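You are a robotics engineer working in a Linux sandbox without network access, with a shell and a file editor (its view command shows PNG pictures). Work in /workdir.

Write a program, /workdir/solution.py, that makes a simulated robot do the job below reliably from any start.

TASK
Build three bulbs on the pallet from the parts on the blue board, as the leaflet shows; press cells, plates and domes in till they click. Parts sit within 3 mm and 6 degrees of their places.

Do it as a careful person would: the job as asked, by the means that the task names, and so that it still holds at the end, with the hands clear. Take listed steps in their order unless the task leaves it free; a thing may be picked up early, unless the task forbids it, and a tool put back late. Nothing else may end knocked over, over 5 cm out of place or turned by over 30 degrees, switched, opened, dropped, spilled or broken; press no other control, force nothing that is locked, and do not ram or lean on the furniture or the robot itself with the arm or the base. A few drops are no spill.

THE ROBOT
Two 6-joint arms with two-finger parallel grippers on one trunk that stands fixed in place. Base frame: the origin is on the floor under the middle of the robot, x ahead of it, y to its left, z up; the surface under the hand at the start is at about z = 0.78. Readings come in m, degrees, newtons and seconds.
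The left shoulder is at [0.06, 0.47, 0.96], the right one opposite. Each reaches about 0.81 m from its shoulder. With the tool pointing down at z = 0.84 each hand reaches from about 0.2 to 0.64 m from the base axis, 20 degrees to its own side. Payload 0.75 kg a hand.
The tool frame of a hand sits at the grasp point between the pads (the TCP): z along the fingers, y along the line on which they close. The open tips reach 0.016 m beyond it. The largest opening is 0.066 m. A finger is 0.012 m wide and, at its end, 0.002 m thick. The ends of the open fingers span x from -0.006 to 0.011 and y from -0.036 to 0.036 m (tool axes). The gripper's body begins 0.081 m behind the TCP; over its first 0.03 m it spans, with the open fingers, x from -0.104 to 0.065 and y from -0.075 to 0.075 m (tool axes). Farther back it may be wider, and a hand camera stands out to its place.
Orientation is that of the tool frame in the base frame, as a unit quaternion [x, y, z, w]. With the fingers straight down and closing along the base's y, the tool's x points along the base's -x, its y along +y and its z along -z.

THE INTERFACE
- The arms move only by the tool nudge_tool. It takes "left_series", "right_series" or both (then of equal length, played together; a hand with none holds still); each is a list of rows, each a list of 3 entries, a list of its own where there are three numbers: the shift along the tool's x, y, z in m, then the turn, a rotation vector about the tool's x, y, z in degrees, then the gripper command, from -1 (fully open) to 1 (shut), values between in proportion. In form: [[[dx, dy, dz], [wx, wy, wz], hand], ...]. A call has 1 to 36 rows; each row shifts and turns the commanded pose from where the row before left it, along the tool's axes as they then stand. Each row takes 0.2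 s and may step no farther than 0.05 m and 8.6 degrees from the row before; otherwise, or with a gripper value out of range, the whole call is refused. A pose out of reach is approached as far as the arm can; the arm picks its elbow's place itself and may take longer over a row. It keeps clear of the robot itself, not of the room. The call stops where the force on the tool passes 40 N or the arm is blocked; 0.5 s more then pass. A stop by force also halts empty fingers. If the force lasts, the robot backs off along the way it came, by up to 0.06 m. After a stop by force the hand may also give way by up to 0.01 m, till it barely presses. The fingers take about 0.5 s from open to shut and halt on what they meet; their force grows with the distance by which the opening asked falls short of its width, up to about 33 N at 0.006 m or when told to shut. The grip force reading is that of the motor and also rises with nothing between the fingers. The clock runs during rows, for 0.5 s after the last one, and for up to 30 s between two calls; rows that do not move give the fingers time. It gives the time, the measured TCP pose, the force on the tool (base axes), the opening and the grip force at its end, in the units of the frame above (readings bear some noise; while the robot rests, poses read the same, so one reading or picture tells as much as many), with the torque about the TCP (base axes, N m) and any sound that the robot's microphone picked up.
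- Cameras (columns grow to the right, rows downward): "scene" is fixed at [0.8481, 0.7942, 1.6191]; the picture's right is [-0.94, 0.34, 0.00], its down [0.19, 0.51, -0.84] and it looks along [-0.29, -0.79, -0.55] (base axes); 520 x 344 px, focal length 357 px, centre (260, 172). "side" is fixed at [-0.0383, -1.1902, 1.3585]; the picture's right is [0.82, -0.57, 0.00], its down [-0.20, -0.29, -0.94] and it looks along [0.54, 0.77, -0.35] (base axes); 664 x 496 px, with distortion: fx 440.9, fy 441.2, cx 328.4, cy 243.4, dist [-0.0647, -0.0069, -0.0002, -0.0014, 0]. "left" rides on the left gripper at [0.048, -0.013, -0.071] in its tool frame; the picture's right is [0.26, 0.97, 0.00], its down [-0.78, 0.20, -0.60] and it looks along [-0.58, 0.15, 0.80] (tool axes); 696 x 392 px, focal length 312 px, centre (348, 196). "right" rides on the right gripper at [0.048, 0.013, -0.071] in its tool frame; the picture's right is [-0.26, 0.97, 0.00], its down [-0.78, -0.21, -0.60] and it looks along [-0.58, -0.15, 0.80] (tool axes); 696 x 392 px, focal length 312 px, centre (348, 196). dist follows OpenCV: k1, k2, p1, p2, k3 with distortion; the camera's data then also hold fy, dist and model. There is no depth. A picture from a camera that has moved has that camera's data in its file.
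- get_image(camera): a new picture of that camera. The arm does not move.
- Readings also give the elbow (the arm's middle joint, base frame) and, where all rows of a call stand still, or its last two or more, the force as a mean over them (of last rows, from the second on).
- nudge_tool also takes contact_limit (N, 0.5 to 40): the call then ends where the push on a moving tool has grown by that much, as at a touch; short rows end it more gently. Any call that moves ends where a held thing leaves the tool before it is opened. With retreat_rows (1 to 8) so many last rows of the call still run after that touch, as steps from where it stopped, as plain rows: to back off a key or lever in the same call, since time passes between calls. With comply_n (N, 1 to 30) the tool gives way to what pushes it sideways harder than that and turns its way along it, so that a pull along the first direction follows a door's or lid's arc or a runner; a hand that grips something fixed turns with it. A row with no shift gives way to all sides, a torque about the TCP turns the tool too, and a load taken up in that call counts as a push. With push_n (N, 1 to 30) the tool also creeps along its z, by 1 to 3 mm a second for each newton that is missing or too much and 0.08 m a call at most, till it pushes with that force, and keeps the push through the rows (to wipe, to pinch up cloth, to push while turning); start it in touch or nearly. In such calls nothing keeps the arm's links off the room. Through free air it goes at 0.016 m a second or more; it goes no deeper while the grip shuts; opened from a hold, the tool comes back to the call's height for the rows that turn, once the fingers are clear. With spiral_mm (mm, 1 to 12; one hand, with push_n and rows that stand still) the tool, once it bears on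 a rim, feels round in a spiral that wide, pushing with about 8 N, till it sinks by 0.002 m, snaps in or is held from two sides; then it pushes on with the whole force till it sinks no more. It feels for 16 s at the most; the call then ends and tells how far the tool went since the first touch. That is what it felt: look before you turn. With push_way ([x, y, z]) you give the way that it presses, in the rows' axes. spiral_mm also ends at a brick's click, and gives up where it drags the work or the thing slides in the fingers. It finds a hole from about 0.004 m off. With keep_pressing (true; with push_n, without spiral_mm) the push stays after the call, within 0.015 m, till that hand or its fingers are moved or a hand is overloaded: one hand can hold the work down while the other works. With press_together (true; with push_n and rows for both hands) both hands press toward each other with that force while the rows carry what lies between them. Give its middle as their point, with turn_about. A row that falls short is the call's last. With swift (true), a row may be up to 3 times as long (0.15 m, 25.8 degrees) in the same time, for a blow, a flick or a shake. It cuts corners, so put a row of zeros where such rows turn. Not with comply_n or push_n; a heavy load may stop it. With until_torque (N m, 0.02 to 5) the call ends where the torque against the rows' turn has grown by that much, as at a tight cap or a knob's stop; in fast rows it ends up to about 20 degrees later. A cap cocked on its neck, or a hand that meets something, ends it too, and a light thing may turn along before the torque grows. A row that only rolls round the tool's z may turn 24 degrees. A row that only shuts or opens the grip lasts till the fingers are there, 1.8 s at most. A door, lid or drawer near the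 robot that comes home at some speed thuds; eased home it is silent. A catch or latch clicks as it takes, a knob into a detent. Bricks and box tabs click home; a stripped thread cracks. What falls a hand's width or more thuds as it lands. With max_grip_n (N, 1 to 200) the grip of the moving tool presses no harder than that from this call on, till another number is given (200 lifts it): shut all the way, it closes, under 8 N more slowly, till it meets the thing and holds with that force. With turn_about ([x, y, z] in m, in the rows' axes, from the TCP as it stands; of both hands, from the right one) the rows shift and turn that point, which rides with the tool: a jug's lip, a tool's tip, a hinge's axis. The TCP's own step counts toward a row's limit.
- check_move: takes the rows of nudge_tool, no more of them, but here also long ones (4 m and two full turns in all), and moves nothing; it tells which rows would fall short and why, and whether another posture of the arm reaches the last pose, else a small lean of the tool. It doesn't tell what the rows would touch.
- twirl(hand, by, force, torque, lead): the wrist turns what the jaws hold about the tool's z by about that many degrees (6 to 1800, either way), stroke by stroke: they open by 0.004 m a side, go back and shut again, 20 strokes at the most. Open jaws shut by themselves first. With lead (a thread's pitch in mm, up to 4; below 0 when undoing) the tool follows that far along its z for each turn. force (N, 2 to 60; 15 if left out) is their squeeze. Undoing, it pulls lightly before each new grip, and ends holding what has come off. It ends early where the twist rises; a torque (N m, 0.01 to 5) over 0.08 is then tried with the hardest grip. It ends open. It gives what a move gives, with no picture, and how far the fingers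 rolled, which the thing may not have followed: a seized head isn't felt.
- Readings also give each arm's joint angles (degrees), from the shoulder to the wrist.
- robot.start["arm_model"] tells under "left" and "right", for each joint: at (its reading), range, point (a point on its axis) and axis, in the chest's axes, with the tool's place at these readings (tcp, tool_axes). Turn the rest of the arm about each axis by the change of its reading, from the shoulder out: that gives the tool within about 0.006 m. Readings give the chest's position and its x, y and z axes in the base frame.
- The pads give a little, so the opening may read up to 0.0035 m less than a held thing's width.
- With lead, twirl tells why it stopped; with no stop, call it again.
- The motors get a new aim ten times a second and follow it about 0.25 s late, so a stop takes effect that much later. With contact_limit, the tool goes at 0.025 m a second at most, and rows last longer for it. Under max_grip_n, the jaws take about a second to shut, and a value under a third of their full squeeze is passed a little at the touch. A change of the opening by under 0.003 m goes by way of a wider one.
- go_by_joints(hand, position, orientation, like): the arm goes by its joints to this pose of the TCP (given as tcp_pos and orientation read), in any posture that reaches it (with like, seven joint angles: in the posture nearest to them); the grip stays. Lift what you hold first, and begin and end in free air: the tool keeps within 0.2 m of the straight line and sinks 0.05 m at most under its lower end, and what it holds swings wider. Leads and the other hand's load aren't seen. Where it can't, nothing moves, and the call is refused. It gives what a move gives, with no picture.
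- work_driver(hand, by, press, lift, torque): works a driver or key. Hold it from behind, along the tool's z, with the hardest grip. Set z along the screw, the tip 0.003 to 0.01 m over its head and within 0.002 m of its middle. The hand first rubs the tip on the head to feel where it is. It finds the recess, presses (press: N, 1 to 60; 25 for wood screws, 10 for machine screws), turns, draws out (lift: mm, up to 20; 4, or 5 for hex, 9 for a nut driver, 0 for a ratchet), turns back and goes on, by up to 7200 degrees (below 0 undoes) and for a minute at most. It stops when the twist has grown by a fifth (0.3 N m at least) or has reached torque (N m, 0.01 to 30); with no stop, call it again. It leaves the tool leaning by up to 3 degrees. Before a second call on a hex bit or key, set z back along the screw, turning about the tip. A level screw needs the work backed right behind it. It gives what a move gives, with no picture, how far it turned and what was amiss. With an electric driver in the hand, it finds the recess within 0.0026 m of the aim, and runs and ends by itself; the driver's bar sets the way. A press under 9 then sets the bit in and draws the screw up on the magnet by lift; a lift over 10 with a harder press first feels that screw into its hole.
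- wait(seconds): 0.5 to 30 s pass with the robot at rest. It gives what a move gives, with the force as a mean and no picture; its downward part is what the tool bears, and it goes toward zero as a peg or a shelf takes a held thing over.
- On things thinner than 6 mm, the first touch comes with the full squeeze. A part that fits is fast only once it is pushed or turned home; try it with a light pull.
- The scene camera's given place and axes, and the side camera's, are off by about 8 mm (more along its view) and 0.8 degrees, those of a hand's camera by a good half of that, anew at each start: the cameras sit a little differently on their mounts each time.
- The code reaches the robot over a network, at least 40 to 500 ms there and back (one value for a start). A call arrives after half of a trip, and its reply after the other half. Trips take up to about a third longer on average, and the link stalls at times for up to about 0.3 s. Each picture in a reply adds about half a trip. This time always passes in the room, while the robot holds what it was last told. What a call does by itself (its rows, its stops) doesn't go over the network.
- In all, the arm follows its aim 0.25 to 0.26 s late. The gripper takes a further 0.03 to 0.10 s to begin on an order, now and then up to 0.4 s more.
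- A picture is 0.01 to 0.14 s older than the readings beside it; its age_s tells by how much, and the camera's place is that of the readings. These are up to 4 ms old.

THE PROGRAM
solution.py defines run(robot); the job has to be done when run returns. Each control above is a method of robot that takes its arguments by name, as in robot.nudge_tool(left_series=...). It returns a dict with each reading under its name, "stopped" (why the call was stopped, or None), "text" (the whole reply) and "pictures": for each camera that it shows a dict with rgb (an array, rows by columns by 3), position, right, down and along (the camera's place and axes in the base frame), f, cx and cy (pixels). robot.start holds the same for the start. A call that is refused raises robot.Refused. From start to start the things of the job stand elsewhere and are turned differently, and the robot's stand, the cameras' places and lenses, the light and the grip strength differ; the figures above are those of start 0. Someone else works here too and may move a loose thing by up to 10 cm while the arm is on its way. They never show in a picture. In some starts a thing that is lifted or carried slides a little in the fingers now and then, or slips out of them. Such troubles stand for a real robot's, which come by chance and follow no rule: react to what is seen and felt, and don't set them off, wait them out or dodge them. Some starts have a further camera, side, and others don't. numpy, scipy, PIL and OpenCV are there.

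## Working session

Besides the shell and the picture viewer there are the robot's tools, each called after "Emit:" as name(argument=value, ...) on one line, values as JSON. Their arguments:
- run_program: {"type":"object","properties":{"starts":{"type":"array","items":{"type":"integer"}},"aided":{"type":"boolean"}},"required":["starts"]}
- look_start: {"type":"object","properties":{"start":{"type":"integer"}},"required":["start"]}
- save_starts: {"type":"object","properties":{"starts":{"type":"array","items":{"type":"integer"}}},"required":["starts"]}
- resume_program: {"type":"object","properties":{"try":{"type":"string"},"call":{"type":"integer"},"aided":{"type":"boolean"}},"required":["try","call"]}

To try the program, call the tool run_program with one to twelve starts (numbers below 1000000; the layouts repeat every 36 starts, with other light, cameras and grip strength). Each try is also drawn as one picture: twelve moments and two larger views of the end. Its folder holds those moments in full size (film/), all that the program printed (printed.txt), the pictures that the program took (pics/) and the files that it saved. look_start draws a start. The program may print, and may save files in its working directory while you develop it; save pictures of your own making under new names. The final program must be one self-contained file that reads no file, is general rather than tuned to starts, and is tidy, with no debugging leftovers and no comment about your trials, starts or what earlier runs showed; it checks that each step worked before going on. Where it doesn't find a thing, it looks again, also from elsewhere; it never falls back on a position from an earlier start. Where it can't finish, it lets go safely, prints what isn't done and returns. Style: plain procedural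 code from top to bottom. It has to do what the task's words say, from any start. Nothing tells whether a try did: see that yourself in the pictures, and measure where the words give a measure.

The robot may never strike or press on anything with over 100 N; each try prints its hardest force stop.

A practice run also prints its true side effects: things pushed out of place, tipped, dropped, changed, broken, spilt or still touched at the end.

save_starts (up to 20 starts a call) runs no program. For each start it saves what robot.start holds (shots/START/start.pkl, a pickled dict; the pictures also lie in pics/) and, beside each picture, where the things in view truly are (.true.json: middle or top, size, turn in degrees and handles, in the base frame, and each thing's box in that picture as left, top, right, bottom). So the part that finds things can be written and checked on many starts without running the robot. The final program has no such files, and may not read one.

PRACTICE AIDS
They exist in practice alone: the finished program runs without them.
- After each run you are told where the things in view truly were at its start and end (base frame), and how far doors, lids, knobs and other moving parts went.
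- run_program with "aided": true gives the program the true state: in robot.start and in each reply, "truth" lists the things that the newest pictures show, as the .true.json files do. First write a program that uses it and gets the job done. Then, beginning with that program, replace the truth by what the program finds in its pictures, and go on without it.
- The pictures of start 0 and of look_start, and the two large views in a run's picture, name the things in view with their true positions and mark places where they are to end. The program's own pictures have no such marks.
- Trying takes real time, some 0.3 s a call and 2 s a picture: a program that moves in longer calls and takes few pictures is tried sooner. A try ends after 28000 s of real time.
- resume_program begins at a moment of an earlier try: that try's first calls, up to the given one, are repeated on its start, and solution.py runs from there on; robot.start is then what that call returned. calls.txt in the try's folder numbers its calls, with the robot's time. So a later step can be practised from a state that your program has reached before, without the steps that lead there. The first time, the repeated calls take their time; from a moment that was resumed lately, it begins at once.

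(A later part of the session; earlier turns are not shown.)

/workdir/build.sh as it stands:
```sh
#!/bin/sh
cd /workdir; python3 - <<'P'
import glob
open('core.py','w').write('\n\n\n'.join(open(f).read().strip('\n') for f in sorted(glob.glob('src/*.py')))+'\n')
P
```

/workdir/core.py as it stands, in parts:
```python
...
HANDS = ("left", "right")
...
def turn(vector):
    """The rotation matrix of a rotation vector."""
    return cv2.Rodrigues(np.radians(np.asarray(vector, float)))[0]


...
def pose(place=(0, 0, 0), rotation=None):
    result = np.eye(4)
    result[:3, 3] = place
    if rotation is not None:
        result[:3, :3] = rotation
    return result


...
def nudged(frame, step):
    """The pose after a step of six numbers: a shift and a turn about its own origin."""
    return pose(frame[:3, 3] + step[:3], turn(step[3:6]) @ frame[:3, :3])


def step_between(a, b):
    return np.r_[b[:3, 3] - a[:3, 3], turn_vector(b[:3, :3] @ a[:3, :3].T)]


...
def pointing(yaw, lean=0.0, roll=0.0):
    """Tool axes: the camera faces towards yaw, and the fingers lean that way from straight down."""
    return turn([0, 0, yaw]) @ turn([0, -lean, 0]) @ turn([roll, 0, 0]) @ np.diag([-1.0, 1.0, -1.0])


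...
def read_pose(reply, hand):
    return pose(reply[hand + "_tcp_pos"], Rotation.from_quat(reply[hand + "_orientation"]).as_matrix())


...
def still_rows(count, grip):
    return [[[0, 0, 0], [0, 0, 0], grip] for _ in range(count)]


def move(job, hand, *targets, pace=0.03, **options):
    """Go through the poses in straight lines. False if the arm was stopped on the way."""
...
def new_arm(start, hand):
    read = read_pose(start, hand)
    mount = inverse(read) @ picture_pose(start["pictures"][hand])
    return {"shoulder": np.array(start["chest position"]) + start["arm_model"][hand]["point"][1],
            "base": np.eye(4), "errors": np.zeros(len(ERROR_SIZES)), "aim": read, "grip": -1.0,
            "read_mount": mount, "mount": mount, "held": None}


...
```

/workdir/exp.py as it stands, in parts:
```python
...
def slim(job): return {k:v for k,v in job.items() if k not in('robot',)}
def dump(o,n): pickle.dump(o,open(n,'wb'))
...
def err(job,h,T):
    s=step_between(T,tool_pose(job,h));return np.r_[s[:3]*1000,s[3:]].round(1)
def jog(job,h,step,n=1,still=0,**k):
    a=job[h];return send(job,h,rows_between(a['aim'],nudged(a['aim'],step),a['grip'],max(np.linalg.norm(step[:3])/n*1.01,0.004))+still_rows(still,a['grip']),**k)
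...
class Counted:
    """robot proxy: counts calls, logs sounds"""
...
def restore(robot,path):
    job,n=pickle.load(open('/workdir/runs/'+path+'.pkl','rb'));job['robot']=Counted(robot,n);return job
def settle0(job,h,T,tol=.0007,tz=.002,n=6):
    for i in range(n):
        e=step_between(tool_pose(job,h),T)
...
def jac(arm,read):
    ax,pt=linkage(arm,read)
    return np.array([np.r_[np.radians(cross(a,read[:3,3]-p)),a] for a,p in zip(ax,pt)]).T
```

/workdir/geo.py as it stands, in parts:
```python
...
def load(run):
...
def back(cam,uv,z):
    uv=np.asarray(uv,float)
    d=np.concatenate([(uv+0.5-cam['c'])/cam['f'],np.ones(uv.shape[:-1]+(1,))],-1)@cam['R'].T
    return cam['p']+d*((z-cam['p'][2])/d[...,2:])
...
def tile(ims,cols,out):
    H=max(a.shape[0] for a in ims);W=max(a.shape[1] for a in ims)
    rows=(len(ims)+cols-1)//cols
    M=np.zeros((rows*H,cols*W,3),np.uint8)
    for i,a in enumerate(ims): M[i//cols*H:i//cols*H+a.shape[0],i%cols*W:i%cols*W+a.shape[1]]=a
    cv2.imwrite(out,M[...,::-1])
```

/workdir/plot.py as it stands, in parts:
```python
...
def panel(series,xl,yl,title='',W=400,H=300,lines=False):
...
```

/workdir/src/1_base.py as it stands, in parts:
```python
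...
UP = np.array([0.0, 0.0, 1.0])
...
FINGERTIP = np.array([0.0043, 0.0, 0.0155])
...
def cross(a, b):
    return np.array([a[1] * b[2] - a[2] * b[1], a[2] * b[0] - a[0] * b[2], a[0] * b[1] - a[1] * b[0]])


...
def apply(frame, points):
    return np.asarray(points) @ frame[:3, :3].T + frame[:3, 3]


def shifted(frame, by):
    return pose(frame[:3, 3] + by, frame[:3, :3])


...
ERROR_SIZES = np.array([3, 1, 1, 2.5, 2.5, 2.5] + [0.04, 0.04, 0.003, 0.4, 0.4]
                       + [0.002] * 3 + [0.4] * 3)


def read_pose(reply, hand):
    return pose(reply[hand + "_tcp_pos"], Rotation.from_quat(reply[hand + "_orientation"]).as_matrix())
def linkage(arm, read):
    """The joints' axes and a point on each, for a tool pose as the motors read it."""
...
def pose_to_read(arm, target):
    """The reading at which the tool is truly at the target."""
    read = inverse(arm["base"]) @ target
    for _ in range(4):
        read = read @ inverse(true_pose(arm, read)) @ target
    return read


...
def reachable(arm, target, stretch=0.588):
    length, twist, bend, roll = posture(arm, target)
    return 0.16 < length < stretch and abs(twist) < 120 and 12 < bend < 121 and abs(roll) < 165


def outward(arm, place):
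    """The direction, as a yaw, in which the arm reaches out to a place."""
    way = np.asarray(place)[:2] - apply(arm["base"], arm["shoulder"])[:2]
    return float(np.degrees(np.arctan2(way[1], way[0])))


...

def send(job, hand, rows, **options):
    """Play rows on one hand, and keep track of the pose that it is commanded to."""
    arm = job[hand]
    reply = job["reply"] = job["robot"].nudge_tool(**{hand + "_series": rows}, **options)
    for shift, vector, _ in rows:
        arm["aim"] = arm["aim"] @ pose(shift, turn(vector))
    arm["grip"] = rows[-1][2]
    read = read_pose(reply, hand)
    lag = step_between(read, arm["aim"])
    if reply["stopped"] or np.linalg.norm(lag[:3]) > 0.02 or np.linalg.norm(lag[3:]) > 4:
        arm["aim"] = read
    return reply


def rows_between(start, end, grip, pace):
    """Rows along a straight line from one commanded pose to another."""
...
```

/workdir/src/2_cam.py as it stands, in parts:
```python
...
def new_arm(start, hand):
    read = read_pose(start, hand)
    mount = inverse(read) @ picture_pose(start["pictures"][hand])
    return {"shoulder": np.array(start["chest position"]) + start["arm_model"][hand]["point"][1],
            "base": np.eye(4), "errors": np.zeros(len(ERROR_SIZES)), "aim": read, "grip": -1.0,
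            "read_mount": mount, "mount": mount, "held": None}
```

View /workdir/v/a.png

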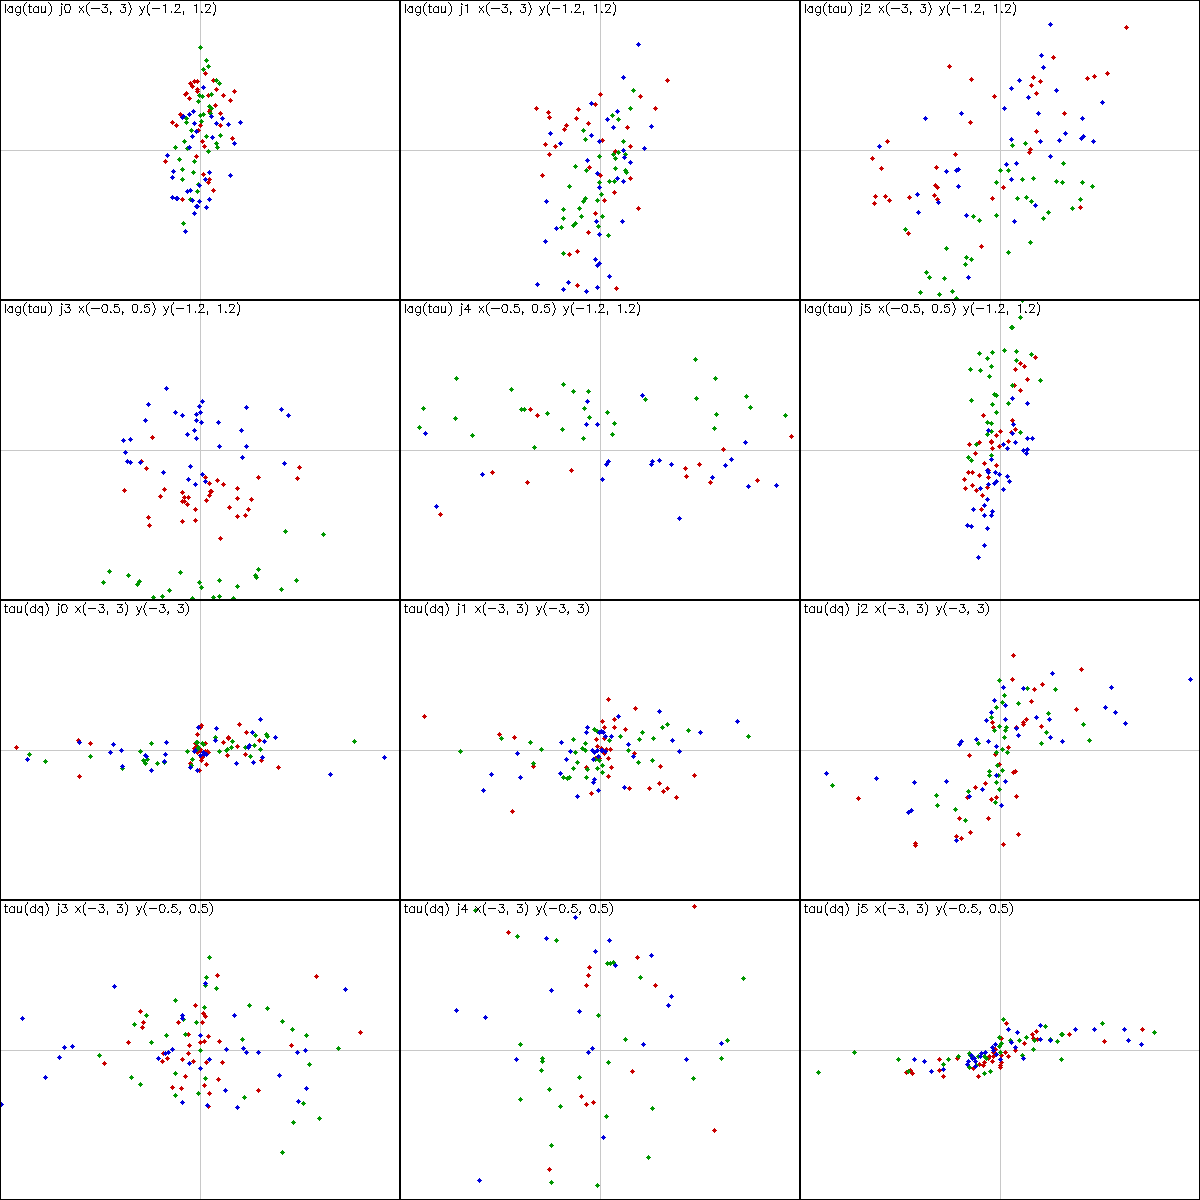

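```bash
cd /workdir && cat > solution.py <<'E'
import sys; sys.path.insert(0,'/workdir')
from exp import *
def run(robot):
    robot=Counted(robot)
    job={'robot':robot,'reply':robot.start}
    for h in HANDS: job[h]=new_arm(robot.start,h)
    L=[];h='right';arm=job[h]
    move(job,h,pose([.42,-.2,.98],pointing(20)))
    def step(tag,s,n=1,still=0):
        a0=arm['aim'];rows=[]
        for i in range(n):
            ax=nudged(a0,s*i/n)[:3,:3];rows.append([(ax.T@s[:3]/n).tolist(),(ax.T@s[3:]/n).tolist(),-1])
        r=job['reply']=robot.nudge_tool(**{h+'_series':rows+still_rows(still,-1)})
        for sh,v,_ in rows: arm['aim']=arm['aim']@pose(sh,turn(v))
        L.append(dict(tag=tag,a=arm['aim'],r=read_pose(r,h),q=r[h+'_joint angles'],F=r[h+'_ft_force'],T=r[h+'_torque'],t=r['t']))
    for k in range(5): step('rest',np.zeros(6))
    for j in range(3):
        J=jac(arm,arm['aim'])
        for sg,cnt in((1,12),(-1,18),(1,14)):
            for k in range(cnt): step('j%d'%j,J[:,j]*.15*sg)
    for sg,cnt in((-1,20),(1,20),(-1,20)):
        for k in range(cnt): step('z',np.array([0,0,.001*sg,0,0,0]))
    for k in range(10): step('rest2',np.zeros(6))
    dump((slim(job),L),'log.pkl')
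E
```

```text
(no output)
```

Emit:
run_program(starts=[0], aided=true)

```text
start 0: the program ran to its end; ended at 162 s after 208 calls; force stops 0; side effects: none; picture: runs/010_start0/film.png
truly, at the start (base frame, m): white housing middle [0.437, 0.06, 0.824], turned -90.0 degrees; white housing middle [0.55, 0.288, 0.816], turned -24.0 degrees; white housing middle [0.281, 0.158, 0.824], turned -33.0 degrees; wired cell middle [0.337, 0.035, 0.825], turned -16.0 degrees; light plate middle [0.273, -0.126, 0.795], turned 72.0 degrees; opal dome middle [0.437, -0.36, 0.815], turned -90.0 degrees; wired cell middle [0.285, 0.066, 0.825], turned -5.0 degrees; light plate middle [0.296, -0.277, 0.804], turned 16.0 degrees; opal dome middle [0.457, -0.531, 0.809], turned -35.0 degrees; wired cell middle [0.347, -0.08, 0.825], turned 59.0 degrees; light plate middle [0.305, -0.375, 0.804], turned 50.0 degrees; opal dome middle [0.293, -0.568, 0.8], turned 93.0 degrees; bulb pallet middle [0.433, -0.15, 0.816], turned -90.0 degrees; blue kit board middle [0.375, -0.15, 0.796], turned -90.0 degrees; bulb leaflet middle [0.612, -0.159, 0.913], turned -91.0 degrees
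truly, at the end (base frame, m): white housing middle [0.437, 0.06, 0.824], turned -90.0 degrees; white housing middle [0.55, 0.288, 0.816], turned -24.0 degrees; white housing middle [0.281, 0.158, 0.824], turned -33.0 degrees; wired cell middle [0.337, 0.035, 0.825], turned -16.0 degrees; light plate middle [0.273, -0.126, 0.795], turned 72.0 degrees; opal dome middle [0.437, -0.36, 0.815], turned -90.0 degrees; wired cell middle [0.285, 0.066, 0.825], turned -5.0 degrees; light plate middle [0.296, -0.277, 0.804], turned 16.0 degrees; opal dome middle [0.457, -0.531, 0.809], turned -35.0 degrees; wired cell middle [0.347, -0.08, 0.825], turned 59.0 degrees; light plate middle [0.305, -0.375, 0.804], turned 50.0 degrees; opal dome middle [0.293, -0.568, 0.8], turned 93.0 degrees; bulb pallet middle [0.433, -0.15, 0.816], turned -90.0 degrees; blue kit board middle [0.375, -0.15, 0.796], turned -90.0 degrees; bulb leaflet middle [0.612, -0.159, 0.913], turned -91.0 degrees; green press button middle [0.646, -0.491, 0.857], slid to -0.0 (shut 0.0, open 0.005)
truly, parts that move: green press button slides from 0 (shut) to 5 (open) mm: -0 at the start, -0 to -0 on the way, -0 at the end
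```

```bash
cd /workdir && cat > t.py <<'E'
from exp import *
import geo;from plot import panel
job,L=pickle.load(open(f'runs/010_start0/log.pkl','rb'));arm=job['right']
R0=L[0]['r'];J=jac(arm,R0)
c=np.array([np.linalg.solve(J,step_between(R0,e['a'])) for e in L]);q=np.array([np.linalg.solve(J,step_between(R0,e['r'])) for e in L])
Q=np.array([e['q'] for e in L])[:,[0,1,3,4,5,6]];Q-=Q[0];n=np.arange(len(L))
tau=np.array([-(jac(arm,e['r'])*np.array([57.3]*3+[1]*3)[:,None]).T@np.r_[e['F'],e['T']] for e in L])
ims=[panel([(n,c[:,j]),(n,q[:,j]),(n,Q[:,j]),(n,tau[:,j])],(0,len(L)),(-4,4),'j%d cmd red, read green, angle blue, tau orange'%j,W=900,H=330,lines=True) for j in range(6)]
geo.tile(ims,2,'v/a.png')
E
python t.py
```

```text
(no output)
```

View /workdir/v/a.png

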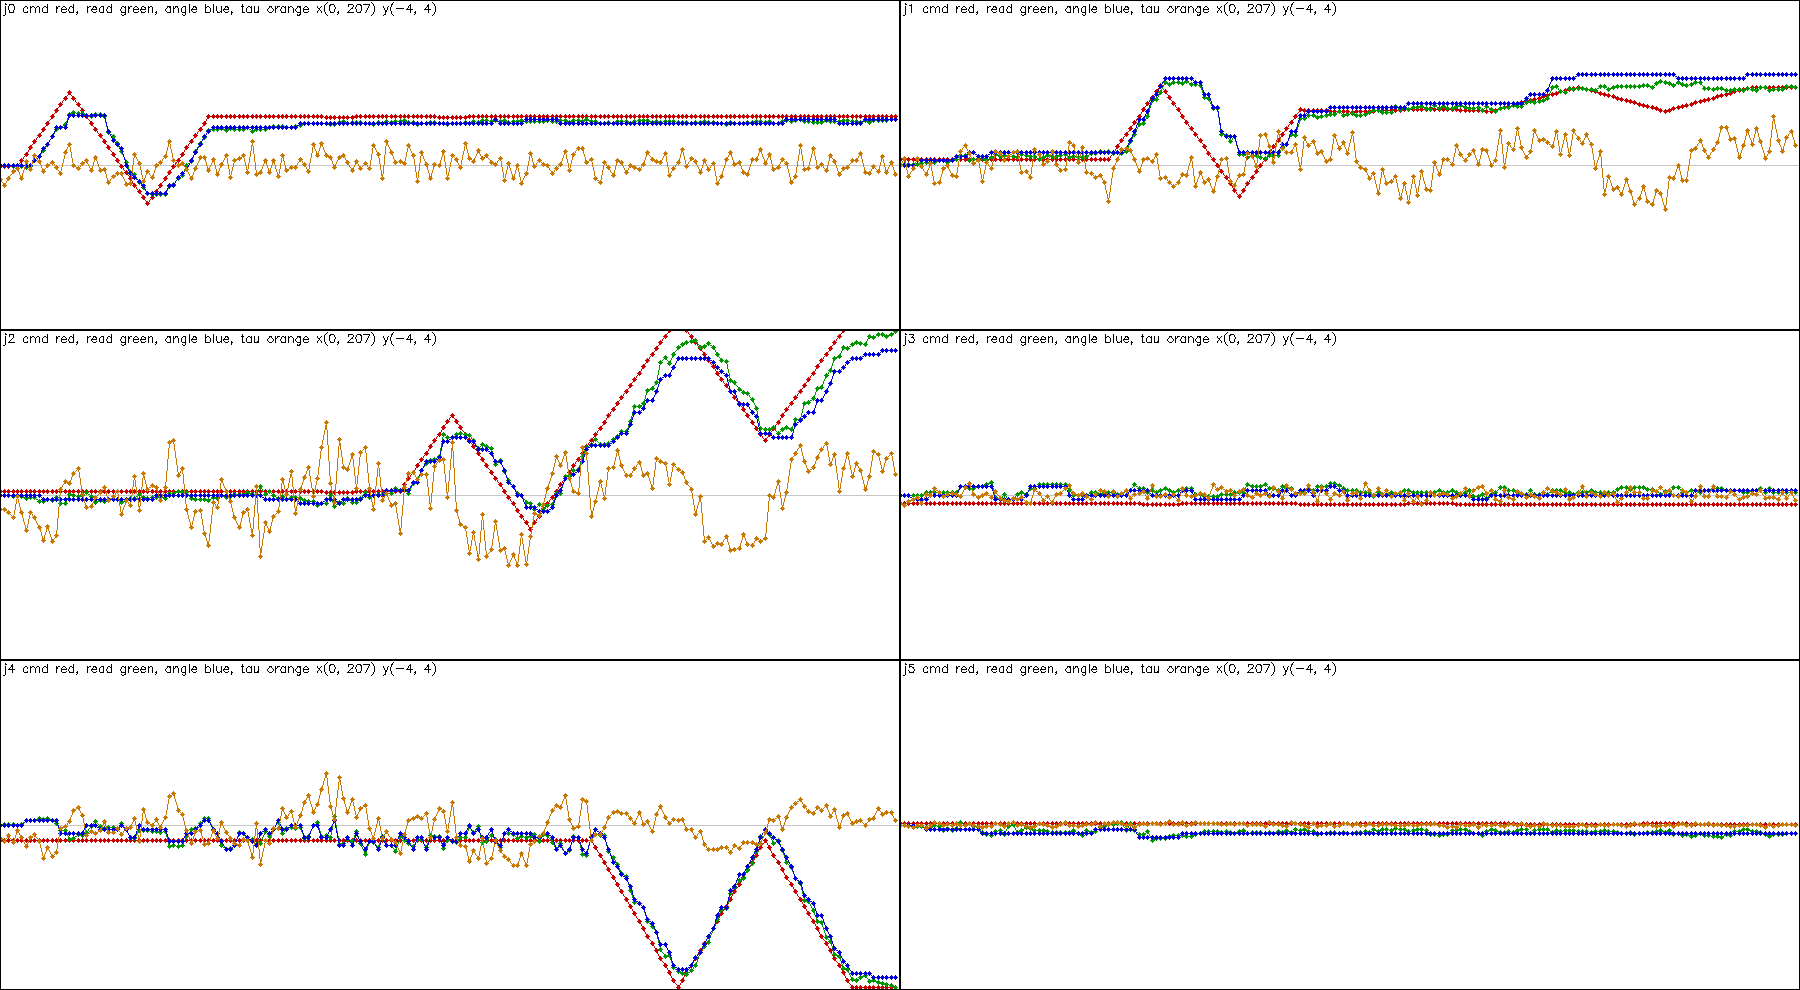

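```bash
cd /workdir && python - <<'E'
s=open('src/1_base.py').read()
i=s.index('def send(job');
s=s[:i]+'''def jacobian(arm, read):
    """The tool's shift and turn for a degree of each joint."""
    return np.array([np.r_[np.radians(cross(axis, read[:3, 3] - point)), axis]
                     for axis, point in zip(*linkage(arm, read))]).T


def joint_step(arm, start, end):
    matrix = jacobian(arm, start) * np.array([200] * 3 + [1] * 3)[:, None]
    wanted = step_between(start, end) * np.array([200] * 3 + [1] * 3)
    return np.linalg.solve(matrix.T @ matrix + 1e-4 * np.eye(6), matrix.T @ wanted)


def send(job, hand, rows, **options):
    """Play rows on one hand, and keep track of the pose that it is commanded to."""
    arm = job[hand]
    reply = job["reply"] = job["robot"].nudge_tool(**{hand + "_series": rows}, **options)
    for shift, vector, _ in rows:
        arm["aim"] = arm["aim"] @ pose(shift, turn(vector))
    arm["grip"] = rows[-1][2]
    read = read_pose(reply, hand)
    lag = step_between(read, arm["aim"])
    if reply["stopped"] or "push_n" in options or np.linalg.norm(lag[:3]) > 0.04 or np.linalg.norm(lag[3:]) > 8:
        arm["aim"] = read
    return reply


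def row_between(start, end, grip):
    step = step_between(start, end)
    return [(start[:3, :3].T @ step[:3]).tolist(), (start[:3, :3].T @ step[3:]).tolist(), grip]


def line(start, end, pace):
    """Poses along a straight line, the start left out."""
    step = step_between(start, end)
    count = int(max(np.linalg.norm(step[:3]) / pace, np.linalg.norm(step[3:]) / min(7.5, 400 * pace))) + 1
    return [nudged(start, step * (k + 1) / count) for k in range(count)]


def still_rows(count, grip):
    return [[[0, 0, 0], [0, 0, 0], grip] for _ in range(count)]


def rows_along(arm, read, path):
    """Rows that take the tool through these readings: the command leads by what friction holds back."""
    rows, aim = [], arm["aim"]
    for place in path:
        arm["slack"] = np.clip(arm["slack"] + 5 * joint_step(arm, read, place), -PLAY, PLAY)
        for command in line(aim, nudged(place, jacobian(arm, place) @ (arm["bias"] + arm["slack"])), 0.048):
            rows.append(row_between(aim, command, arm["grip"]))
            aim = command
        read = place
    return rows


def follow(job, hand, path, free=True, **options):
    """Play a path of readings. In free air, learn from where it ends. False if the arm was stopped."""
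    arm = job[hand]
    rows = rows_along(arm, read_pose(job["reply"], hand), path) + still_rows(1, arm["grip"])
    for k in range(0, len(rows), 36):
        if send(job, hand, rows[k:k + 36], **options)["stopped"]:
            return False
    if free:
        arm["bias"] = np.clip(joint_step(arm, read_pose(job["reply"], hand), arm["aim"]) - arm["slack"], -2.5, 2.5)
    return True


def move(job, hand, *targets, pace=0.03, **options):
    """Go through the poses in straight lines. False if the arm was stopped on the way."""
    path = [read_pose(job["reply"], hand)]
    for target in targets:
        path += line(path[-1], pose_to_read(job[hand], target), pace)
    return follow(job, hand, path[1:], **options)


def settle(job, hand, target, point=FINGERTIP, within=(0.0005, 0.001), tries=10):
    """Bring a point of the tool exactly to its place; the wrist, which runs freely, does most."""
    arm = job[hand]
    goal = pose_to_read(arm, target)
    for _ in range(tries):
        read = read_pose(job["reply"], hand)
        miss = np.r_[apply(goal, point) - apply(read, point), step_between(read, goal)[3:]]
        if np.linalg.norm(miss[:2]) < within[0] and abs(miss[2]) < within[1] and np.linalg.norm(miss[3:]) < 1.2:
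            return True
        matrix = jacobian(arm, read)
        at_point = matrix + np.r_[np.cross(np.radians(matrix[3:].T), read[:3, :3] @ point).T, np.zeros((3, 6))]
        weights = 1 / np.array([0.0001] * 2 + [0.0002] + [0.4] * 3)
        effort = np.diag(PLAY / 0.07)
        joints = np.linalg.lstsq(np.r_[at_point * weights[:, None], effort], np.r_[miss * weights, np.zeros(6)])[0]
        if not follow(job, hand, [nudged(read, 0.85 * matrix @ joints)]):
            break
    return False


def set_grip(job, hand, grip, **options):
    return send(job, hand, still_rows(3, grip), **options)
'''
s=s.replace('''                       + [0.002] * 3 + [0.4] * 3)
''','''                       + [0.002] * 3 + [0.4] * 3)
# How far each joint's command may move to either side before friction lets the joint follow.
PLAY = np.array([0.33, 0.55, 0.42, 0.0, 0.0, 0.1])
''')
open('src/1_base.py','w').write(s)
s=open('src/2_cam.py').read()
s=s.replace('''"read_mount": mount, "mount": mount, "held": None}''','''"slack": np.zeros(6), "bias": np.zeros(6), "read_mount": mount, "mount": mount, "held": None}''')
open('src/2_cam.py','w').write(s)
s=open('exp.py').read()
s=s.replace("def jog(job","def rows_between(a,b,g,pace):\n    P=[a]+line(a,b,pace);return [row_between(p,q,g) for p,q in zip(P,P[1:])]\ndef jog(job")
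s=s.replace("job['robot']=Counted(robot,n);return job","job['robot']=Counted(robot,n)\n    for h in HANDS: job[h].setdefault('slack',np.zeros(6));job[h].setdefault('bias',np.zeros(6))\n    return job")
open('exp.py','w').write(s)
E
./build.sh; cat > solution.py <<'E'
import sys; sys.path.insert(0,'/workdir')
from exp import *
def run(robot):
    robot=Counted(robot)
    job={'robot':robot,'reply':robot.start}
    for h in HANDS: job[h]=new_arm(robot.start,h)
    rng=np.random.default_rng(0)
    for h,sg in(('right',-1),('left',1)):
      arm=job[h];k=0
      while k<7:
        p=np.array([rng.uniform(.25,.5),sg*rng.uniform(.1,.55),.94]);T=pose(p,pointing(outward(arm,p)+rng.uniform(-60,60),rng.uniform(-5,20)))
        if not reachable(arm,shifted(T,.05*UP)): continue
        k+=1
        move(job,h,shifted(T,.05*UP),shifted(T,.02*UP));e0=err(job,h,shifted(T,.02*UP));n=robot.n
        ok=settle(job,h,shifted(T,.02*UP));n1=robot.n-n
        move(job,h,T,pace=.006);e1=err(job,h,T);n=robot.n
        ok2=settle(job,h,T);n2=robot.n-n;e2=err(job,h,T)
        move(job,h,shifted(T,.02*UP),pace=.006)
        print(h,e0[:3],n1,ok,'down',e1,n2,ok2,e2[:3],'up',err(job,h,shifted(T,.02*UP))[:3],arm['bias'].round(1))
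      move(job,h,pose(arm['shoulder']+[.22,0,.1],pointing(0)))
E
```

```text
(no output)
```

Emit:
run_program(starts=[0,3], aided=true)

```text
start 0: the program ran to its end; ended at 261 s after 215 calls; force stops 0; side effects: none; picture: runs/011_start0/film.png
truly, at the start (base frame, m): white housing middle [0.437, 0.06, 0.824], turned -90.0 degrees; white housing middle [0.55, 0.288, 0.816], turned -24.0 degrees; white housing middle [0.281, 0.158, 0.824], turned -33.0 degrees; wired cell middle [0.337, 0.035, 0.825], turned -16.0 degrees; light plate middle [0.273, -0.126, 0.795], turned 72.0 degrees; opal dome middle [0.437, -0.36, 0.815], turned -90.0 degrees; wired cell middle [0.285, 0.066, 0.825], turned -5.0 degrees; light plate middle [0.296, -0.277, 0.804], turned 16.0 degrees; opal dome middle [0.457, -0.531, 0.809], turned -35.0 degrees; wired cell middle [0.347, -0.08, 0.825], turned 59.0 degrees; light plate middle [0.305, -0.375, 0.804], turned 50.0 degrees; opal dome middle [0.293, -0.568, 0.8], turned 93.0 degrees; bulb pallet middle [0.433, -0.15, 0.816], turned -90.0 degrees; blue kit board middle [0.375, -0.15, 0.796], turned -90.0 degrees; bulb leaflet middle [0.612, -0.159, 0.913], turned -91.0 degrees
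truly, at the end (base frame, m): white housing middle [0.437, 0.06, 0.824], turned -90.0 degrees; white housing middle [0.55, 0.288, 0.816], turned -24.0 degrees; white housing middle [0.281, 0.158, 0.824], turned -33.0 degrees; wired cell middle [0.337, 0.035, 0.825], turned -16.0 degrees; light plate middle [0.273, -0.126, 0.795], turned 72.0 degrees; opal dome middle [0.437, -0.36, 0.815], turned -90.0 degrees; wired cell middle [0.285, 0.066, 0.825], turned -5.0 degrees; light plate middle [0.296, -0.277, 0.804], turned 16.0 degrees; opal dome middle [0.457, -0.531, 0.809], turned -35.0 degrees; wired cell middle [0.347, -0.08, 0.825], turned 59.0 degrees; light plate middle [0.305, -0.375, 0.804], turned 50.0 degrees; opal dome middle [0.293, -0.568, 0.8], turned 93.0 degrees; battery middle [0.288, -0.78, 0.793], turned -4.0 degrees; green press button middle [0.646, -0.491, 0.857], slid to -0.0 (shut 0.0, open 0.005); blue kit board middle [0.375, -0.15, 0.796], turned -90.0 degrees; driver board middle [0.362, -0.782, 0.786], turned to -0.0 degrees (shut 0.0, open 170.0)
truly, parts that move: green press button slides from 0 (shut) to 5 (open) mm: -0 at the start, -0 to -0 on the way, -0 at the end; press ram slides from 0 (shut) to 105 (open) mm: 0 at the start, 0 to 0 on the way, 0 at the end; driver board turns from 0 (shut) to 170 (open) degrees: -0 at the start, -0 to -0 on the way, -0 at the end
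right [ 2.2 -1.   0.4] 7 True down [ 0.8  0.6  0.4  0.1 -0.2 -0.2] 10 False [1.2 0.1 0.7] up [-2.2  0.4 -0.6] [-0.  -0.2 -0.4 -0.3  0.2  0.1]
right [-0.9 -2.7 -2.8] 5 True down [1.5 1.2 0.1 0.1 0.1 0.2] 10 False [0.3 1.3 0.6] up [-0.4 -2.1 -1.1] [ 0.3 -0.4 -0.7 -1.3  0.3  0.6]
right [ 1.7 -0.1  1.3] 2 True down [-0.4  0.6 -0.1 -0.3  0.6  0.1] 5 True [-0.2 -0.2  0.1] up [-1.4  0.9  0.9] [ 0.1 -0.1 -0.6 -1.1  0.1  0.3]
right [2.7 2.9 3.9] 10 False down [-1.3  0.9 -2.9 -0.3  0.3  0.1] 10 False [-1.2  0.4  0.2] up [ 0.4  1.5 -0.3] [-0.2 -1.   1.  -0.4 -0.6 -0. ]
right [-4.2 -3.7 -0.6] 9 True down [ 1.  -1.   2.7  0.3 -0.3 -0.1] 4 True [ 0.   0.5 -0.6] up [ 0.9  0.4 -2.2] [ 0.  -0.6 -0.4 -1.   0.3  0.3]
right [ 5.3 -2.   4.6] 4 True down [ 1.5 -1.3  0.5  0.3 -0.2 -0.7] 6 True [-0.2 -0.4 -0.6] up [0.6 0.9 1.4] [ 0.  -0.1 -0.   0.1  0.2  0.2]
right [1.5 0.6 0.2] 10 False down [-0.4 -0.3 -1.7 -0.3  0.3 -0.1] 10 False [-1.6 -0.  -0.5] up [-0.   0.4  1.4] [ 0.2 -0.4  0.  -0.7 -0.6  0.8]
left [ 0.6  2.  -5.7] 6 True down [-0.6  0.7  0.3 -0.1  0.1 -0.1] 4 True [ 0.  -0.   0.3] up [1.5 1.5 0.4] [-0.3 -0.6  0.1  1.  -0.1 -0.6]
left [-1.9  2.8 -1.7] 1 True down [ 0.4 -1.9  0.6 -0.4 -0.2 -0.2] 4 True [0.1 0.  0.9] up [2.2 0.2 3.9] [-0.5  0.3 -0.2  1.   0.1 -0.9]
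left [-1.4 -0.6 -6.1] 7 True down [-1.  -0.3 -2.7 -0.1  0.9  0.5] 9 True [-0.4 -0.3  0. ] up [-0.2  0.  -1.4] [-0.4 -0.3 -0.7  1.1  0.7 -0.6]
left [-3.3 -1.4  3.6] 9 True down [-0.2 -1.9  1.1  0.   0.1 -0.2] 5 True [0.2 0.1 0.6] up [ 0.9 -1.8 -0.9] [-0.1 -0.3 -0.2  0.7  0.3 -0.4]
left [-1.3 -0.4 -4.5] 7 True down [-0.6 -0.2  0.5  0.2  0.2  0.1] 1 True [-0.2 -0.2 -0.7] up [1.6 2.4 1.8] [-0.5 -0.3 -0.6  1.3  0.3 -1. ]
left [-0.2  2.2  0.8] 4 True down [-0.4  0.1  0.1  0.   0.4  0.3] 4 True [-0.  -0.2  0. ] up [0.2 0.4 3. ] [-0.4  0.3 -0.7  1.2  0.3 -0.5]
left [ 0.4 -3.2  7.1] 6 True down [-0.8 -0.4 -4.3  0.4  0.6 -0.2] 2 True [ 0.4 -0.1  0.3] up [-2.1  1.8 -2. ] [ 0.1 -1.1  0.4  0.1 -0.4 -0.2]

start 3: the program ran to its end; ended at 326 s after 217 calls; force stops 0; side effects: none; picture: runs/011_start3/film.png
truly, at the start (base frame, m): white housing middle [0.437, 0.16, 0.824], turned -90.0 degrees; white housing middle [0.486, 0.254, 0.824], turned -104.0 degrees; white housing middle [0.366, 0.325, 0.824], turned -90.0 degrees; wired cell middle [0.335, -0.002, 0.825], turned -170.0 degrees; light plate middle [0.264, 0.028, 0.795], turned -30.0 degrees; opal dome middle [0.437, -0.26, 0.815], turned -90.0 degrees; wired cell middle [0.273, 0.142, 0.825], turned 64.0 degrees; light plate middle [0.305, -0.18, 0.804], turned -20.0 degrees; opal dome middle [0.497, -0.422, 0.805], turned -171.0 degrees; wired cell middle [0.525, -0.204, 0.813], turned -153.0 degrees; light plate middle [0.264, -0.28, 0.799], turned -87.0 degrees; opal dome middle [0.323, -0.445, 0.806], turned 142.0 degrees; blue kit board middle [0.375, -0.05, 0.796], turned -90.0 degrees; bulb pallet middle [0.433, -0.05, 0.816], turned -90.0 degrees; bulb leaflet middle [0.625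, -0.05, 0.913], turned -90.0 degrees; green press button middle [0.646, -0.391, 0.857], slid to -0.0 (shut 0.0, open 0.005)
truly, at the end (base frame, m): white housing middle [0.437, 0.16, 0.824], turned -90.0 degrees; white housing middle [0.486, 0.254, 0.824], turned -104.0 degrees; white housing middle [0.366, 0.325, 0.824], turned -90.0 degrees; wired cell middle [0.335, -0.002, 0.825], turned -170.0 degrees; light plate middle [0.264, 0.028, 0.795], turned -30.0 degrees; opal dome middle [0.437, -0.26, 0.815], turned -90.0 degrees; wired cell middle [0.273, 0.142, 0.825], turned 64.0 degrees; light plate middle [0.305, -0.18, 0.804], turned -20.0 degrees; opal dome middle [0.497, -0.422, 0.805], turned -171.0 degrees; wired cell middle [0.525, -0.204, 0.813], turned -153.0 degrees; light plate middle [0.264, -0.28, 0.799], turned -87.0 degrees; opal dome middle [0.323, -0.445, 0.806], turned 142.0 degrees; battery middle [0.288, -0.68, 0.793], turned -4.0 degrees; driver board middle [0.362, -0.682, 0.786], turned to -0.0 degrees (shut 0.0, open 170.0); driver board middle [0.309, -0.7, 0.786], turned to -0.0 degrees (shut 0.0, open 170.0); battery middle [0.387, -0.704, 0.793], turned 174.0 degrees
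truly, parts that move: green press button slides from 0 (shut) to 5 (open) mm: -0 at the start, -0 to -0 on the way, -0 at the end; driver board turns from 0 (shut) to 170 (open) degrees: -0 at the start, -0 to -0 on the way, -0 at the end; press ram slides from 0 (shut) to 105 (open) mm: 0 at the start, 0 to 0 on the way, 0 at the end; driver board turns from 0 (shut) to 170 (open) degrees: -0 at the start, -0 to -0 on the way, -0 at the end; driver board turns from 0 (shut) to 170 (open) degrees: -0 at the start, -0 to -0 on the way, -0 at the end
right [ 0.2 -1.  -1.5] 10 False down [ 1.3 -1.2  1.7  0.1 -0.1 -0.2] 1 True [-0.1  0.4 -0.6] up [-0.7  0.2 -2. ] [ 0.  -0.1 -0.3 -0.3  0.3  0.4]
right [-1.8 -1.3 -4. ] 8 True down [ 1.3 -0.4  0.5 -0.1  0.   0.1] 10 False [-0.4 -0.2  0. ] up [ 2.5  0.  -0.8] [ 0.5 -0.5 -0.6 -1.6 -0.   0.9]
right [ 0.7 -1.5  0.6] 1 True down [0.1 0.8 1.6 0.  0.3 0.3] 8 True [-0.5 -0.  -0.7] up [ 1.5 -0.3  0.2] [ 0.3 -0.1 -0.6 -1.2  0.5  0.9]
right [-1.7  1.8  9.7] 10 False down [-0.8 -0.3 -3.  -0.3  0.3  0.1] 1 True [-0.5  0.1  0.1] up [-0.4 -0.1 -0.2] [-0.  -0.7  0.2 -0.4 -0.2  0.1]
right [-1.9 -1.5  1.8] 6 True down [-1.5 -0.   1.6 -0.   0.1  0.2] 9 True [-0.1 -0.2 -0.6] up [ 0.1 -1.8 -0.5] [ 0.3 -0.4 -0.3 -0.9  0.2  0.5]
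right [ 0.8 -1.2  4.1] 2 True down [ 0.   1.1  3.5  0.3 -0.1 -0.3] 4 True [ 0.1  0.  -0.5] up [ 0.2 -0.6  0.4] [-0.   0.4 -0.5  0.3  0.2 -0.1]
right [-0.2  0.2  0.8] 7 True down [ 0.2 -0.2 -0.4 -0.2  0.3  0. ] 0 True [ 0.2 -0.2 -0.4] up [ 0.5  0.4 -1.5] [ 0.2 -0.2 -0.3 -0.9  0.1  0.5]
left [-0.3  1.4 -0.7] 10 False down [ 0.9 -0.5  1.2  0.   0.1 -0.1] 10 False [ 0.  -0.4  1.5] up [ 0.3 -0.3 -1.8] [-0.3 -0.1 -0.4  0.8  0.4 -0.5]
left [ 0.9  4.2 -1.4] 5 True down [ 0.6  0.5  0.9  0.2 -0.  -0.1] 1 True [-0.1  0.  -0.5] up [-0.2 -0.1  0.9] [-0.3  0.3 -0.4  0.6  0.3 -0.4]
left [-1.9 -3.2 -2.9] 10 False down [ 1.5  1.2 -0.9 -0.1 -0.   0.3] 10 False [-1.2  0.2  0. ] up [ 1.6  0.8 -0.1] [-0.2 -0.1 -0.4  0.9  0.3 -0.5]
left [2.2 0.6 0.2] 10 False down [ 2.  -0.3  1.7  0.1 -0.1  0.4] 1 True [ 0.3 -0.  -0.6] up [ 0.3 -0.2 -1. ] [-0.2 -0.5  0.2  0.4 -0.2 -0.3]
left [-3.1 -2.3 -1. ] 5 True down [-2.2 -0.2  0.6  0.1  0.2  0.1] 9 True [-0.  -0.   0.6] up [0.7 1.5 0.3] [-0.3  0.2 -0.7  1.1  0.4 -0.6]
left [0.7 1.4 2.3] 1 True down [-1.  -1.2  0.2 -0.3 -0.2  0.3] 4 True [ 0.1 -0.4  0. ] up [-0.8  1.2  1.8] [-0.6  0.5 -0.4  0.9  0.  -0.6]
left [-2.  -5.  -0.9] 10 False down [ 0.9 -0.7 -5.4  0.  -0.1 -0. ] 10 False [ 1.5 -0.9  3.9] up [-0.4  0.5 -1.9] [-0.2 -0.3 -0.   0.   0.1 -0. ]
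```

```bash
cd /workdir && cat runs/011_*/printed.txt
```

```text
right [ 2.2 -1.   0.4] 7 True down [ 0.8  0.6  0.4  0.1 -0.2 -0.2] 10 False [1.2 0.1 0.7] up [-2.2  0.4 -0.6] [-0.  -0.2 -0.4 -0.3  0.2  0.1]
right [-0.9 -2.7 -2.8] 5 True down [1.5 1.2 0.1 0.1 0.1 0.2] 10 False [0.3 1.3 0.6] up [-0.4 -2.1 -1.1] [ 0.3 -0.4 -0.7 -1.3  0.3  0.6]
right [ 1.7 -0.1  1.3] 2 True down [-0.4  0.6 -0.1 -0.3  0.6  0.1] 5 True [-0.2 -0.2  0.1] up [-1.4  0.9  0.9] [ 0.1 -0.1 -0.6 -1.1  0.1  0.3]
right [2.7 2.9 3.9] 10 False down [-1.3  0.9 -2.9 -0.3  0.3  0.1] 10 False [-1.2  0.4  0.2] up [ 0.4  1.5 -0.3] [-0.2 -1.   1.  -0.4 -0.6 -0. ]
right [-4.2 -3.7 -0.6] 9 True down [ 1.  -1.   2.7  0.3 -0.3 -0.1] 4 True [ 0.   0.5 -0.6] up [ 0.9  0.4 -2.2] [ 0.  -0.6 -0.4 -1.   0.3  0.3]
right [ 5.3 -2.   4.6] 4 True down [ 1.5 -1.3  0.5  0.3 -0.2 -0.7] 6 True [-0.2 -0.4 -0.6] up [0.6 0.9 1.4] [ 0.  -0.1 -0.   0.1  0.2  0.2]
right [1.5 0.6 0.2] 10 False down [-0.4 -0.3 -1.7 -0.3  0.3 -0.1] 10 False [-1.6 -0.  -0.5] up [-0.   0.4  1.4] [ 0.2 -0.4  0.  -0.7 -0.6  0.8]
left [ 0.6  2.  -5.7] 6 True down [-0.6  0.7  0.3 -0.1  0.1 -0.1] 4 True [ 0.  -0.   0.3] up [1.5 1.5 0.4] [-0.3 -0.6  0.1  1.  -0.1 -0.6]
left [-1.9  2.8 -1.7] 1 True down [ 0.4 -1.9  0.6 -0.4 -0.2 -0.2] 4 True [0.1 0.  0.9] up [2.2 0.2 3.9] [-0.5  0.3 -0.2  1.   0.1 -0.9]
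left [-1.4 -0.6 -6.1] 7 True down [-1.  -0.3 -2.7 -0.1  0.9  0.5] 9 True [-0.4 -0.3  0. ] up [-0.2  0.  -1.4] [-0.4 -0.3 -0.7  1.1  0.7 -0.6]
left [-3.3 -1.4  3.6] 9 True down [-0.2 -1.9  1.1  0.   0.1 -0.2] 5 True [0.2 0.1 0.6] up [ 0.9 -1.8 -0.9] [-0.1 -0.3 -0.2  0.7  0.3 -0.4]
left [-1.3 -0.4 -4.5] 7 True down [-0.6 -0.2  0.5  0.2  0.2  0.1] 1 True [-0.2 -0.2 -0.7] up [1.6 2.4 1.8] [-0.5 -0.3 -0.6  1.3  0.3 -1. ]
left [-0.2  2.2  0.8] 4 True down [-0.4  0.1  0.1  0.   0.4  0.3] 4 True [-0.  -0.2  0. ] up [0.2 0.4 3. ] [-0.4  0.3 -0.7  1.2  0.3 -0.5]
left [ 0.4 -3.2  7.1] 6 True down [-0.8 -0.4 -4.3  0.4  0.6 -0.2] 2 True [ 0.4 -0.1  0.3] up [-2.1  1.8 -2. ] [ 0.1 -1.1  0.4  0.1 -0.4 -0.2]
right [ 0.2 -1.  -1.5] 10 False down [ 1.3 -1.2  1.7  0.1 -0.1 -0.2] 1 True [-0.1  0.4 -0.6] up [-0.7  0.2 -2. ] [ 0.  -0.1 -0.3 -0.3  0.3  0.4]
right [-1.8 -1.3 -4. ] 8 True down [ 1.3 -0.4  0.5 -0.1  0.   0.1] 10 False [-0.4 -0.2  0. ] up [ 2.5  0.  -0.8] [ 0.5 -0.5 -0.6 -1.6 -0.   0.9]
right [ 0.7 -1.5  0.6] 1 True down [0.1 0.8 1.6 0.  0.3 0.3] 8 True [-0.5 -0.  -0.7] up [ 1.5 -0.3  0.2] [ 0.3 -0.1 -0.6 -1.2  0.5  0.9]
right [-1.7  1.8  9.7] 10 False down [-0.8 -0.3 -3.  -0.3  0.3  0.1] 1 True [-0.5  0.1  0.1] up [-0.4 -0.1 -0.2] [-0.  -0.7  0.2 -0.4 -0.2  0.1]
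right [-1.9 -1.5  1.8] 6 True down [-1.5 -0.   1.6 -0.   0.1  0.2] 9 True [-0.1 -0.2 -0.6] up [ 0.1 -1.8 -0.5] [ 0.3 -0.4 -0.3 -0.9  0.2  0.5]
right [ 0.8 -1.2  4.1] 2 True down [ 0.   1.1  3.5  0.3 -0.1 -0.3] 4 True [ 0.1  0.  -0.5] up [ 0.2 -0.6  0.4] [-0.   0.4 -0.5  0.3  0.2 -0.1]
right [-0.2  0.2  0.8] 7 True down [ 0.2 -0.2 -0.4 -0.2  0.3  0. ] 0 True [ 0.2 -0.2 -0.4] up [ 0.5  0.4 -1.5] [ 0.2 -0.2 -0.3 -0.9  0.1  0.5]
left [-0.3  1.4 -0.7] 10 False down [ 0.9 -0.5  1.2  0.   0.1 -0.1] 10 False [ 0.  -0.4  1.5] up [ 0.3 -0.3 -1.8] [-0.3 -0.1 -0.4  0.8  0.4 -0.5]
left [ 0.9  4.2 -1.4] 5 True down [ 0.6  0.5  0.9  0.2 -0.  -0.1] 1 True [-0.1  0.  -0.5] up [-0.2 -0.1  0.9] [-0.3  0.3 -0.4  0.6  0.3 -0.4]
left [-1.9 -3.2 -2.9] 10 False down [ 1.5  1.2 -0.9 -0.1 -0.   0.3] 10 False [-1.2  0.2  0. ] up [ 1.6  0.8 -0.1] [-0.2 -0.1 -0.4  0.9  0.3 -0.5]
left [2.2 0.6 0.2] 10 False down [ 2.  -0.3  1.7  0.1 -0.1  0.4] 1 True [ 0.3 -0.  -0.6] up [ 0.3 -0.2 -1. ] [-0.2 -0.5  0.2  0.4 -0.2 -0.3]
left [-3.1 -2.3 -1. ] 5 True down [-2.2 -0.2  0.6  0.1  0.2  0.1] 9 True [-0.  -0.   0.6] up [0.7 1.5 0.3] [-0.3  0.2 -0.7  1.1  0.4 -0.6]
left [0.7 1.4 2.3] 1 True down [-1.  -1.2  0.2 -0.3 -0.2  0.3] 4 True [ 0.1 -0.4  0. ] up [-0.8  1.2  1.8] [-0.6  0.5 -0.4  0.9  0.  -0.6]
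left [-2.  -5.  -0.9] 10 False down [ 0.9 -0.7 -5.4  0.  -0.1 -0. ] 10 False [ 1.5 -0.9  3.9] up [-0.4  0.5 -1.9] [-0.2 -0.3 -0.   0.   0.1 -0. ]
```

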